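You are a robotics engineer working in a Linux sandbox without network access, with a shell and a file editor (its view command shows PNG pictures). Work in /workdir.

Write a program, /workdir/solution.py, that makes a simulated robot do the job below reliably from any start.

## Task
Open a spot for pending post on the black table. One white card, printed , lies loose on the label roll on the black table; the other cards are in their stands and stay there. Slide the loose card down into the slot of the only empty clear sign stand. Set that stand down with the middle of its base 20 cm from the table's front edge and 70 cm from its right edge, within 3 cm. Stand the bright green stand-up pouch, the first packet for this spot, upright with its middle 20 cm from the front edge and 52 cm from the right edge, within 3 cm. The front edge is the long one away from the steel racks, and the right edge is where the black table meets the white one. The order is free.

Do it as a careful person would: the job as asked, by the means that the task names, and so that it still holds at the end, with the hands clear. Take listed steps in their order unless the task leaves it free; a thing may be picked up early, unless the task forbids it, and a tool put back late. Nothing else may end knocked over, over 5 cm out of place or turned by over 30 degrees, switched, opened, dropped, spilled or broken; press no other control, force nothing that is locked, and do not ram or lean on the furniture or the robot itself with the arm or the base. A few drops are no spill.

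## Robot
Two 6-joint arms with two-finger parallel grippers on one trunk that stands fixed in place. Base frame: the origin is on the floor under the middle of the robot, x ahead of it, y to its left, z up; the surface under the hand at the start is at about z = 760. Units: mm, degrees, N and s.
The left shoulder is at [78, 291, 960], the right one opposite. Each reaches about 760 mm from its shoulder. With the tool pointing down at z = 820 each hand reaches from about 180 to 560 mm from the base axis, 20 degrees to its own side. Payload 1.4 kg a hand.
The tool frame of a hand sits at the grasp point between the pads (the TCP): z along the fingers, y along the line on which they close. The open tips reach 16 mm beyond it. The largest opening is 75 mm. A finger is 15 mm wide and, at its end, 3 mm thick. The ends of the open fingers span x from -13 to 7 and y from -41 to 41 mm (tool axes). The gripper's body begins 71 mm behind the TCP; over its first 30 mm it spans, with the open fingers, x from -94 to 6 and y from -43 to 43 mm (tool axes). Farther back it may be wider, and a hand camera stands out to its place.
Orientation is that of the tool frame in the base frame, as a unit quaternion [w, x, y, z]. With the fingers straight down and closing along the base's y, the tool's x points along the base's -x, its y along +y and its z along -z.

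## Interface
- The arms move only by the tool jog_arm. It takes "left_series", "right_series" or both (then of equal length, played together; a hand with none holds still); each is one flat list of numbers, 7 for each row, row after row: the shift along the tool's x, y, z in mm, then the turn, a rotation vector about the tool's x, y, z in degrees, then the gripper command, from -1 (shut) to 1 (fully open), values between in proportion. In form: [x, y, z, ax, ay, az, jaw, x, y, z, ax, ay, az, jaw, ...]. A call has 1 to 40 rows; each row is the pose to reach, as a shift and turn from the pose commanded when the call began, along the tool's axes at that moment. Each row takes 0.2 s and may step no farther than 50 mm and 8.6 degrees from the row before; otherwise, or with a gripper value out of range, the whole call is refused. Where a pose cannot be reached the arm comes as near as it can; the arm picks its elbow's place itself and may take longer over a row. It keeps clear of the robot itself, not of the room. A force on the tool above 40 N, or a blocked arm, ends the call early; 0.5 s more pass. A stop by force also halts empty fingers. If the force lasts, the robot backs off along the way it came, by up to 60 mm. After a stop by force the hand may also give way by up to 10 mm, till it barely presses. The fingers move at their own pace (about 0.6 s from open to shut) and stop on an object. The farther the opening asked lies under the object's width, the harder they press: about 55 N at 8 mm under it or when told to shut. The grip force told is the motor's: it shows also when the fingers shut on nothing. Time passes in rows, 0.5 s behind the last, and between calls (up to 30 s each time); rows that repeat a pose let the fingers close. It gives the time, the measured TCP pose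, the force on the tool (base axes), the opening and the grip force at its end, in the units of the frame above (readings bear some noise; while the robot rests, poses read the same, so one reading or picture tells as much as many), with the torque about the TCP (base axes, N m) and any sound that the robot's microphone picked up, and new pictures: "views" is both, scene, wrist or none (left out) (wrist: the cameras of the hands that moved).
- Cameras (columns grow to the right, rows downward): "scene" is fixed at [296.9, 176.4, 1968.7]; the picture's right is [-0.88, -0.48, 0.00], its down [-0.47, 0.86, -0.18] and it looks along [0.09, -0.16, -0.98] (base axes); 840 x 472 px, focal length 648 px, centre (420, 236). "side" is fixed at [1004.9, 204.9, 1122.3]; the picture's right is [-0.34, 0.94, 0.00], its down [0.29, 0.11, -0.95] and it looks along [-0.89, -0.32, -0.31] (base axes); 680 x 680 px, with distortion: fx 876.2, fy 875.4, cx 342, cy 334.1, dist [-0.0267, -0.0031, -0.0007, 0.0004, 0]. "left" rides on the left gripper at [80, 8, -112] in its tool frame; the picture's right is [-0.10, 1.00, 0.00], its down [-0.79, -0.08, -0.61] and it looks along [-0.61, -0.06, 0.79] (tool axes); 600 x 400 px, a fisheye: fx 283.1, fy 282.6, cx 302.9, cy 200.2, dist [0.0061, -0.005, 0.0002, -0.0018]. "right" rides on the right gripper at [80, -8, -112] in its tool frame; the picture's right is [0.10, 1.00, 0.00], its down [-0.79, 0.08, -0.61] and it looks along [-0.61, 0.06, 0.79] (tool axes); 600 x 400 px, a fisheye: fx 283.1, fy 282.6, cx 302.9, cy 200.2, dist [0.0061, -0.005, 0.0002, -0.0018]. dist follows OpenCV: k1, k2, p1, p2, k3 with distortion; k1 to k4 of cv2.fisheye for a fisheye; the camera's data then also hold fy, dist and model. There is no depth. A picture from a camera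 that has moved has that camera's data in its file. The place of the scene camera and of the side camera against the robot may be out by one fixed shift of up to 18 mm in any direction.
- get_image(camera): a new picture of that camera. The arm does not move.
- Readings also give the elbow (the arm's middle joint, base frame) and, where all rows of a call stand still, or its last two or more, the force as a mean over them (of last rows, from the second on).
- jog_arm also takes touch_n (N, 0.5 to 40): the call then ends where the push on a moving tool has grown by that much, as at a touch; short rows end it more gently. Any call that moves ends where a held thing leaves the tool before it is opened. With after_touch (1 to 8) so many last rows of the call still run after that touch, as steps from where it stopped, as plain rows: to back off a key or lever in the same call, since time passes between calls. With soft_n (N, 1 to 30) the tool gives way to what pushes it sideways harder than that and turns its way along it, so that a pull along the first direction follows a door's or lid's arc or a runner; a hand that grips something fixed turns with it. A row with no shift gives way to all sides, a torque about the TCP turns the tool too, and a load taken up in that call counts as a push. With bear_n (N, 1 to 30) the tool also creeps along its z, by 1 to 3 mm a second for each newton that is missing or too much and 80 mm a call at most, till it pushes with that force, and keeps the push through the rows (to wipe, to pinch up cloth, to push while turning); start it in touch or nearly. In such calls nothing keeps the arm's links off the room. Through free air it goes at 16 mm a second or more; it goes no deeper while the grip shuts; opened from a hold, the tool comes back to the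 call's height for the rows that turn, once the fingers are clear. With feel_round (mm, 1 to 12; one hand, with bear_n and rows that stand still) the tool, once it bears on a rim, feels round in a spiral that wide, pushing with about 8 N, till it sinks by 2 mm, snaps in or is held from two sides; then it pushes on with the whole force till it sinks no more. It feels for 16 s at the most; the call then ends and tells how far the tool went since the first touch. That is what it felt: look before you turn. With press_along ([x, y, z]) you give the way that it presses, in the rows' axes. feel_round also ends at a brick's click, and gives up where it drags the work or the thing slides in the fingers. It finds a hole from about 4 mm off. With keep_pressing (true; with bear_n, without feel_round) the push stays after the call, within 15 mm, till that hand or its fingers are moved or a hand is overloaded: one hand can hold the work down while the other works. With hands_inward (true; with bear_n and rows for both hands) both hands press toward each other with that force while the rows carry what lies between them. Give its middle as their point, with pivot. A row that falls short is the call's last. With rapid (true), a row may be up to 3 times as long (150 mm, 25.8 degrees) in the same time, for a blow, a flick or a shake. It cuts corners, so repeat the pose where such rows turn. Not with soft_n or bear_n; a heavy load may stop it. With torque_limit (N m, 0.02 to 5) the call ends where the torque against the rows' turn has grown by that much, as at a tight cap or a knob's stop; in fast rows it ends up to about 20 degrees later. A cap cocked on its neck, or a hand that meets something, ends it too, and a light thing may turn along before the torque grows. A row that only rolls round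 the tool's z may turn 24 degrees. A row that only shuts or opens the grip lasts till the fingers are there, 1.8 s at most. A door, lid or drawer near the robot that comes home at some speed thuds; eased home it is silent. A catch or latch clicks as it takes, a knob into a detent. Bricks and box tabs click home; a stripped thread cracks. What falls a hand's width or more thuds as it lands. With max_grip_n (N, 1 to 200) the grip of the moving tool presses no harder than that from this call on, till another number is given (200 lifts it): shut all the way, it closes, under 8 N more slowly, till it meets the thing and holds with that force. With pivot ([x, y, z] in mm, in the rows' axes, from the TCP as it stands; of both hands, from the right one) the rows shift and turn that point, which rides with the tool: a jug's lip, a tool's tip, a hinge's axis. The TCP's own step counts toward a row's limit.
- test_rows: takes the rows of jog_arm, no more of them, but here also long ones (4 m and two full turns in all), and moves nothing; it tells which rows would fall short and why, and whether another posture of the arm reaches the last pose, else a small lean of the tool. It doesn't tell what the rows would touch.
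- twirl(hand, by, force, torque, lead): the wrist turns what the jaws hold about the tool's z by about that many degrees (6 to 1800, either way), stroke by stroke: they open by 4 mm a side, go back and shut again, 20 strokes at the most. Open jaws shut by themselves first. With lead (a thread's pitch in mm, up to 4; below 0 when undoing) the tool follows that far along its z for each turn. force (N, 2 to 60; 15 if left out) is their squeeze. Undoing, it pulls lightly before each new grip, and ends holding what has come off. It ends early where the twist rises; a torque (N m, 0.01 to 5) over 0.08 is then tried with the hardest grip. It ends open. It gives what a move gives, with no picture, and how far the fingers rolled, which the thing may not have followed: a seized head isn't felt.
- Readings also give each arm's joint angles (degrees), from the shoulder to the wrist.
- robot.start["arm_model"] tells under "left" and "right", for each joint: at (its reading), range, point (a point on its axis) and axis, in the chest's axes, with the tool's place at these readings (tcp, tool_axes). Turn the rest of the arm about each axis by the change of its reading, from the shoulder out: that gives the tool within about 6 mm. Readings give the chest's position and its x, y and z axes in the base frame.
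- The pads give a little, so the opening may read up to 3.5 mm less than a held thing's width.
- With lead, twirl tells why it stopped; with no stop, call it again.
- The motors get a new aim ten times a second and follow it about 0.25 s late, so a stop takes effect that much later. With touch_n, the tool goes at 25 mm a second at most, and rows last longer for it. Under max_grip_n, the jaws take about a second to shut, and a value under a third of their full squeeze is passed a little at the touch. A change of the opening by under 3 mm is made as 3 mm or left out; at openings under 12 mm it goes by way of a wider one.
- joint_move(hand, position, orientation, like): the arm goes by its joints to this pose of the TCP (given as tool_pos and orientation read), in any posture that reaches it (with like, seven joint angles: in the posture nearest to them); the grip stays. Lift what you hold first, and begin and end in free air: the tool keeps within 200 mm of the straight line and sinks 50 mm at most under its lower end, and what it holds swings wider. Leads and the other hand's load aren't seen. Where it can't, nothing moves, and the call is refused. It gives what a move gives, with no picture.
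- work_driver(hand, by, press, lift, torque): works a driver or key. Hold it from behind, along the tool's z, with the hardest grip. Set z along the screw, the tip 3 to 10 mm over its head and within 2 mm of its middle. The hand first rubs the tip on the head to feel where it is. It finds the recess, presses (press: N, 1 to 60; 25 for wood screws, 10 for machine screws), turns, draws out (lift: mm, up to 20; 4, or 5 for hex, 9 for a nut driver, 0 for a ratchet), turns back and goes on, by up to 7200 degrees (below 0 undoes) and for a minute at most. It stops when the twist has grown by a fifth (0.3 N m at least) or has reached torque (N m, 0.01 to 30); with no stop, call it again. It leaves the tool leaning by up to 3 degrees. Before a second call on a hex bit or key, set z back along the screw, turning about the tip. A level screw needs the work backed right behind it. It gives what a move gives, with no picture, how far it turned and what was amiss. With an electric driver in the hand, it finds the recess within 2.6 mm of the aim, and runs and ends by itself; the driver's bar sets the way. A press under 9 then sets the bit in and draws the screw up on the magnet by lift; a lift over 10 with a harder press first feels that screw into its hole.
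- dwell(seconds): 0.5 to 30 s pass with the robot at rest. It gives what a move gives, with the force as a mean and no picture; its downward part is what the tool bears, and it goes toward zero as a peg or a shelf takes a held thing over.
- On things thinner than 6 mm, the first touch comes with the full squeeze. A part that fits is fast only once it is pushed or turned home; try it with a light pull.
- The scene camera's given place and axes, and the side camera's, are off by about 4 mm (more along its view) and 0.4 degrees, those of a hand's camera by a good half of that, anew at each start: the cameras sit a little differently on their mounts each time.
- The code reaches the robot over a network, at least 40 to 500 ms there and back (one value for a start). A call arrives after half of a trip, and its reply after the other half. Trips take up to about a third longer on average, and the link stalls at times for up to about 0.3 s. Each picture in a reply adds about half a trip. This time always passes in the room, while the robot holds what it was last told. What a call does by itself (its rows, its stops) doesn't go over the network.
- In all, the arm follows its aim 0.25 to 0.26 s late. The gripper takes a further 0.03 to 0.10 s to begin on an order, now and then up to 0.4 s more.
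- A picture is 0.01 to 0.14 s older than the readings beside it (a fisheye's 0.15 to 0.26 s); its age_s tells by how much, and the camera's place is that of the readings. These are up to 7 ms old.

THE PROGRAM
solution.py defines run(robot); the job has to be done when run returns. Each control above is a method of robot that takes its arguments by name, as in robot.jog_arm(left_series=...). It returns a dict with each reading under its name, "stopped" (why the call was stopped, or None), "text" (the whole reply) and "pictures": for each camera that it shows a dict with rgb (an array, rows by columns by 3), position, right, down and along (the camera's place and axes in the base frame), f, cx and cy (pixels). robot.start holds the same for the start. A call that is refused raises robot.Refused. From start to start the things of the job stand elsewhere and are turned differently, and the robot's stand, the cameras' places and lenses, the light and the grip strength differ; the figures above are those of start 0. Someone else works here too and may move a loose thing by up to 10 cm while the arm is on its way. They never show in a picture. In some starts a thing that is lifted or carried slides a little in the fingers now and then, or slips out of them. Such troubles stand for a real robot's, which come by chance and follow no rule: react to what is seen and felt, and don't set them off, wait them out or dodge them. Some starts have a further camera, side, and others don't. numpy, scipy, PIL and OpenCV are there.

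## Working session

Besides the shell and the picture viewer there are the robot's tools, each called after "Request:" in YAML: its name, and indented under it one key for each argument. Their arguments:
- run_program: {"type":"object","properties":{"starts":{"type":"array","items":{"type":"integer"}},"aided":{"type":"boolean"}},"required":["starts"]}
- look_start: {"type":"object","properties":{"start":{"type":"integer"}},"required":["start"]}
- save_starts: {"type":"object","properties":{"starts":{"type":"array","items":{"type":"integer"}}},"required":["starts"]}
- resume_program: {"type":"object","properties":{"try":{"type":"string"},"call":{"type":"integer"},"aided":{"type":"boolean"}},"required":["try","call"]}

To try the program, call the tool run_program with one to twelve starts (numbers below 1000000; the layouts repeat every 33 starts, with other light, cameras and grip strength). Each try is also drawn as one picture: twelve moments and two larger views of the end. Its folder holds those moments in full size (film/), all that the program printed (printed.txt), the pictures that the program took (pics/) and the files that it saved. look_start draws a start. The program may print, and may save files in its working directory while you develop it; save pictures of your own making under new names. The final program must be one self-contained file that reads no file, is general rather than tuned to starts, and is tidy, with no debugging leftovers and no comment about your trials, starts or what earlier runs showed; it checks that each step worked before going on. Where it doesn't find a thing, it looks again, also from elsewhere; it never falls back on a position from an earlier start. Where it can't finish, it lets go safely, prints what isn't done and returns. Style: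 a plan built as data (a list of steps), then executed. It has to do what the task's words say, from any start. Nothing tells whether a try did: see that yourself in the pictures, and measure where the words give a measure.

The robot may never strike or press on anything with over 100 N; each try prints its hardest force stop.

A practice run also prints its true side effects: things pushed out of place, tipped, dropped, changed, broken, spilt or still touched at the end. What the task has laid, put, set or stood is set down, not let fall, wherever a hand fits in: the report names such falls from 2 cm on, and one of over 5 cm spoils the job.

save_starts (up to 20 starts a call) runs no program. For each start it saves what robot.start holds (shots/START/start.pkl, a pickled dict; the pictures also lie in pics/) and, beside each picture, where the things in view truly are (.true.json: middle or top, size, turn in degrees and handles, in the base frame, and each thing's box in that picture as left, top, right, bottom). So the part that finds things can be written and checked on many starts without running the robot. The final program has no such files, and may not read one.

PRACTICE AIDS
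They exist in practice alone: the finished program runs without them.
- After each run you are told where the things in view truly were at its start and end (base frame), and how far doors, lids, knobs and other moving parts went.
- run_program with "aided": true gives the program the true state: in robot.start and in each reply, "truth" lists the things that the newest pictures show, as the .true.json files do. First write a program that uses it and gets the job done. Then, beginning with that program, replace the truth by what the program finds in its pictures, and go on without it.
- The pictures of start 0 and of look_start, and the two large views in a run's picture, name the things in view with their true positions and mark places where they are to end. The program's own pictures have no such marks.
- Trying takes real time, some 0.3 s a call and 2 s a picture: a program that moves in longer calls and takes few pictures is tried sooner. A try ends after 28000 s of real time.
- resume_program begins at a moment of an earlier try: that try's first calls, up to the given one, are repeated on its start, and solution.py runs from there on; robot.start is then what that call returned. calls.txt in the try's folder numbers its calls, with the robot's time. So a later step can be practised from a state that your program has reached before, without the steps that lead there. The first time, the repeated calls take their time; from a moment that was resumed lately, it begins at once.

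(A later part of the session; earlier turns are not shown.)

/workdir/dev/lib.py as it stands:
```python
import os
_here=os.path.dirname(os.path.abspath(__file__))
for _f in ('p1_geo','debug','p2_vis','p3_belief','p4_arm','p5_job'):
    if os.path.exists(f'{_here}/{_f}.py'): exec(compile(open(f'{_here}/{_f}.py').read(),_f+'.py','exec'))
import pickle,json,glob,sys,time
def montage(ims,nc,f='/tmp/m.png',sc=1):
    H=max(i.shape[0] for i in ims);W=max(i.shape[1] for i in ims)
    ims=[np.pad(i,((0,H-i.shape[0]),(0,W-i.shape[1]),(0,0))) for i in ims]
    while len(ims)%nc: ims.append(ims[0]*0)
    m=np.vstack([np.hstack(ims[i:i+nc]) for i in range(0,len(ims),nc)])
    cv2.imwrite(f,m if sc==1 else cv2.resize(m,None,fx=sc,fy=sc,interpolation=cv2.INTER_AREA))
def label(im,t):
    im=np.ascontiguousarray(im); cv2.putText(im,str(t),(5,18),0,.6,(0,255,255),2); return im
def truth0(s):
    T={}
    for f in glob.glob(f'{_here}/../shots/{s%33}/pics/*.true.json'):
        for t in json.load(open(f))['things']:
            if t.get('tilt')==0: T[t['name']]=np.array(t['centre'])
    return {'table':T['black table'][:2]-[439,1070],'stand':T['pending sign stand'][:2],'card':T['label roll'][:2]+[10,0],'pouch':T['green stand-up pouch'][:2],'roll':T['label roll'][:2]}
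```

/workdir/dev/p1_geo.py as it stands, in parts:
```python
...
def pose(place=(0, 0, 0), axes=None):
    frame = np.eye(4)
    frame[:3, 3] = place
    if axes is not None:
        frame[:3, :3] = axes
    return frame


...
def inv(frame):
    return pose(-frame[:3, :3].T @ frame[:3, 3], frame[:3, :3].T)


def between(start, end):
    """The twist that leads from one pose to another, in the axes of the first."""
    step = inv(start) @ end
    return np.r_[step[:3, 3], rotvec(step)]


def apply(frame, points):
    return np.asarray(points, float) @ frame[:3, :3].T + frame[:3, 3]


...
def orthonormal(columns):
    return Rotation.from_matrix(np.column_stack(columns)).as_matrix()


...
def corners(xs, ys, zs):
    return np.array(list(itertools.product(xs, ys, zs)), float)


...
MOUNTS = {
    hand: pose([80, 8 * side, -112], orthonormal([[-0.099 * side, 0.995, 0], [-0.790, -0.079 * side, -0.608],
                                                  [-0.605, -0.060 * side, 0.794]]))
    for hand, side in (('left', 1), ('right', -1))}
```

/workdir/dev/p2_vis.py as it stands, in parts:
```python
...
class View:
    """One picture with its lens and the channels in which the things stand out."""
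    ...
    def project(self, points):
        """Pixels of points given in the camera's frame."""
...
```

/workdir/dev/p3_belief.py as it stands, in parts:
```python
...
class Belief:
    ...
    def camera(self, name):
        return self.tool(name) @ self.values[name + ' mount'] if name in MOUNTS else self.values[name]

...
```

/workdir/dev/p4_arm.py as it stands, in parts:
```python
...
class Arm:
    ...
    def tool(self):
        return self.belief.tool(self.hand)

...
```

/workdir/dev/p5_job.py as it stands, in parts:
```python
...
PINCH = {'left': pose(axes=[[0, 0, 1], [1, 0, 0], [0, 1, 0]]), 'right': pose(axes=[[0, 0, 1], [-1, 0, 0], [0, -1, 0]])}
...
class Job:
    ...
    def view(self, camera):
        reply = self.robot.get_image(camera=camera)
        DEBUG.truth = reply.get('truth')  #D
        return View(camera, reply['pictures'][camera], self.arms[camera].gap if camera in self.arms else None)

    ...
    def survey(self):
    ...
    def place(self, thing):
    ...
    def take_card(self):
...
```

View /tmp/m.png

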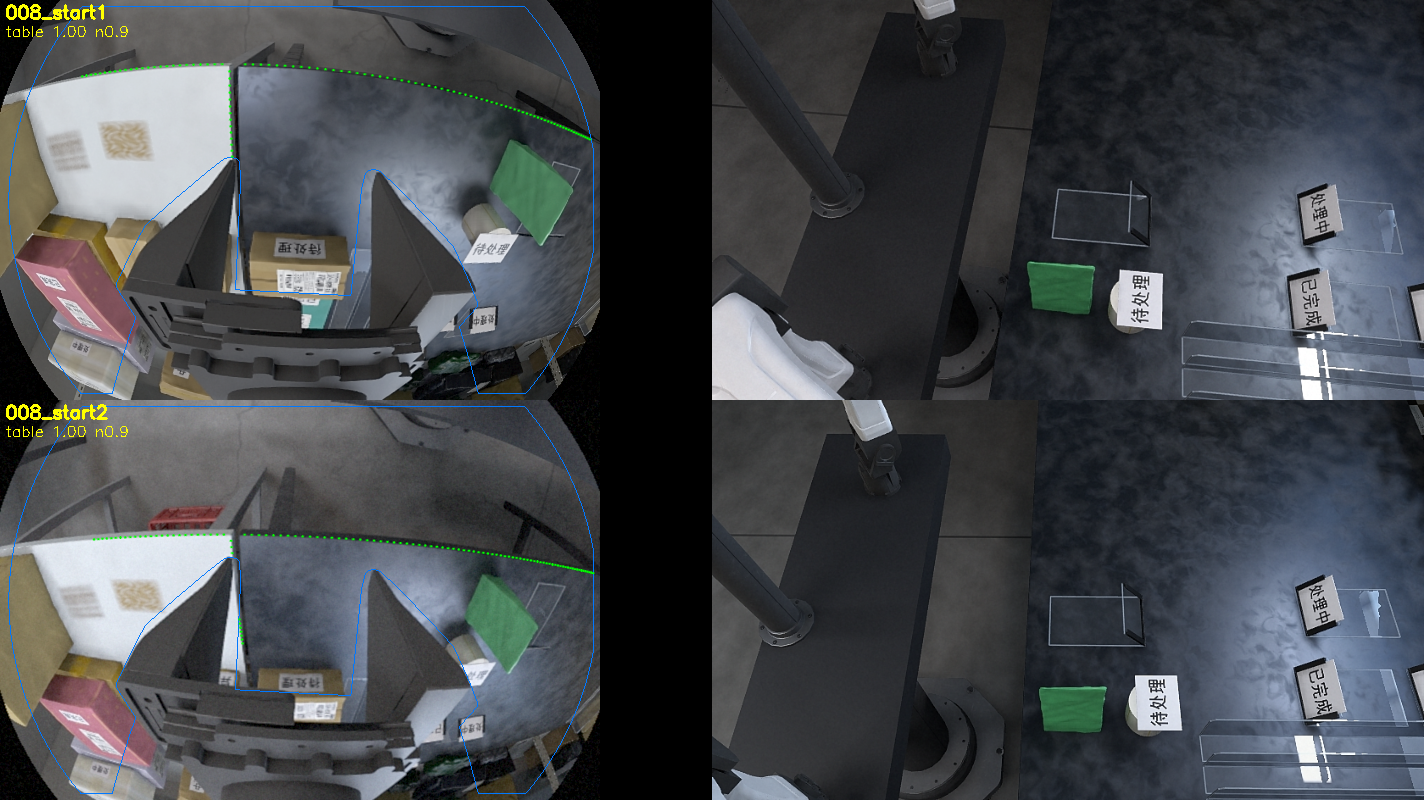

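```bash
cd /workdir/dev; cat >> lib.py <<'E'
class Replay:
    class Refused(Exception): pass
    def __init__(s,run,stop=None): s.start,s.calls=pickle.load(open(f'{_here}/../runs/{run}/rec.pkl','rb'))[:2]; s.i=0; s.stop=stop or len(s.calls)
    def __getattr__(s,name):
        def call(**kw):
            if s.i>=s.stop: raise KeyboardInterrupt
            n,k,r=s.calls[s.i]; s.i+=1
            assert n==name and k.get('camera')==kw.get('camera'),(s.i,n,name)
            if isinstance(r,str): raise s.Refused(r)
            return r
        return call
def rectify(view,camera,frame,xs,ys):
    g=corners(xs,ys,[0]).reshape(len(xs),len(ys),3); px=view.project(apply(inv(camera)@frame,g)).astype(np.float32)
    return (255*(cv2.remap(view.rgb[:,:,::-1].copy(),px,None,cv2.INTER_CUBIC)/255.)**.7).astype(np.uint8)
E
cat > t12.py <<'E'
from lib import *
R=Replay('007_start0',94); job=Job(R)
try: job.survey(); job.place('stand'); job.place('pouch'); job.take_card()
except KeyboardInterrupt: pass
b=job.belief; ims=[]
xs=np.arange(-60,90,.25); ys=np.arange(-100,40,.25)
F=b.tool('left')@inv(PINCH['left'])
sd=R.calls[93][2]['pictures']['side']; S=pose(sd['position'],orthonormal([sd['right'],sd['down'],sd['along']]))
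for v,c in ((View('right',R.calls[91][2]['pictures']['right'],75),b.camera('right')),(View('side',sd),S)):
    im=rectify(v,c,F,xs,ys)
    P=lambda p:(int((p[1]+100)*4),int((p[0]+60)*4))
    for p in ((0,0),(16,0),(16,7),(16,-8)): cv2.circle(im,P(p),2,(0,0,255),-1)
    cs=apply(inv(F)@b['card'],[[-34,-45,0],[-34,45,0],[34,45,0],[34,-45,0]]); cv2.polylines(im,[np.array([P(p) for p in cs])],True,(0,255,0),1)
    ims.append(im)
v=View('left',R.calls[92][2]['pictures']['left'],0); im=cv2.resize((255*(v.rgb[70:220,240:360,::-1]/255.)**.7).astype(np.uint8),None,fx=4,fy=4,interpolation=cv2.INTER_CUBIC)
for p in apply(b.tool('left'),[[0,0,16],[7,0,16],[-8,0,16]]): cv2.circle(im,tuple(((v.project(apply(inv(b.camera('left')),p))+.5-[240,70])*4).astype(int).tolist()),2,(0,0,255),-1)
for p in apply(b['card'],[[-34,45,0],[34,45,0],[34,-45,0]]): cv2.circle(im,tuple(((v.project(apply(inv(b.camera('left')),p))+.5-[240,70])*4).astype(int).tolist()),2,(0,255,0),-1)
ims.append(im); montage(ims,3); print(between(MOUNTS['left'],b.values['left mount']),b.values['left offset'],b.values['right offset'])
E
python3 t12.py
```

```text
[-0.63 -0.45 -0.29  0.02  0.25  0.11] [-0.83  0.22 -0.02 -0.54 -1.88  2.34] [-0.17  0.38 -0.24  0.2  -0.28  1.23]
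```

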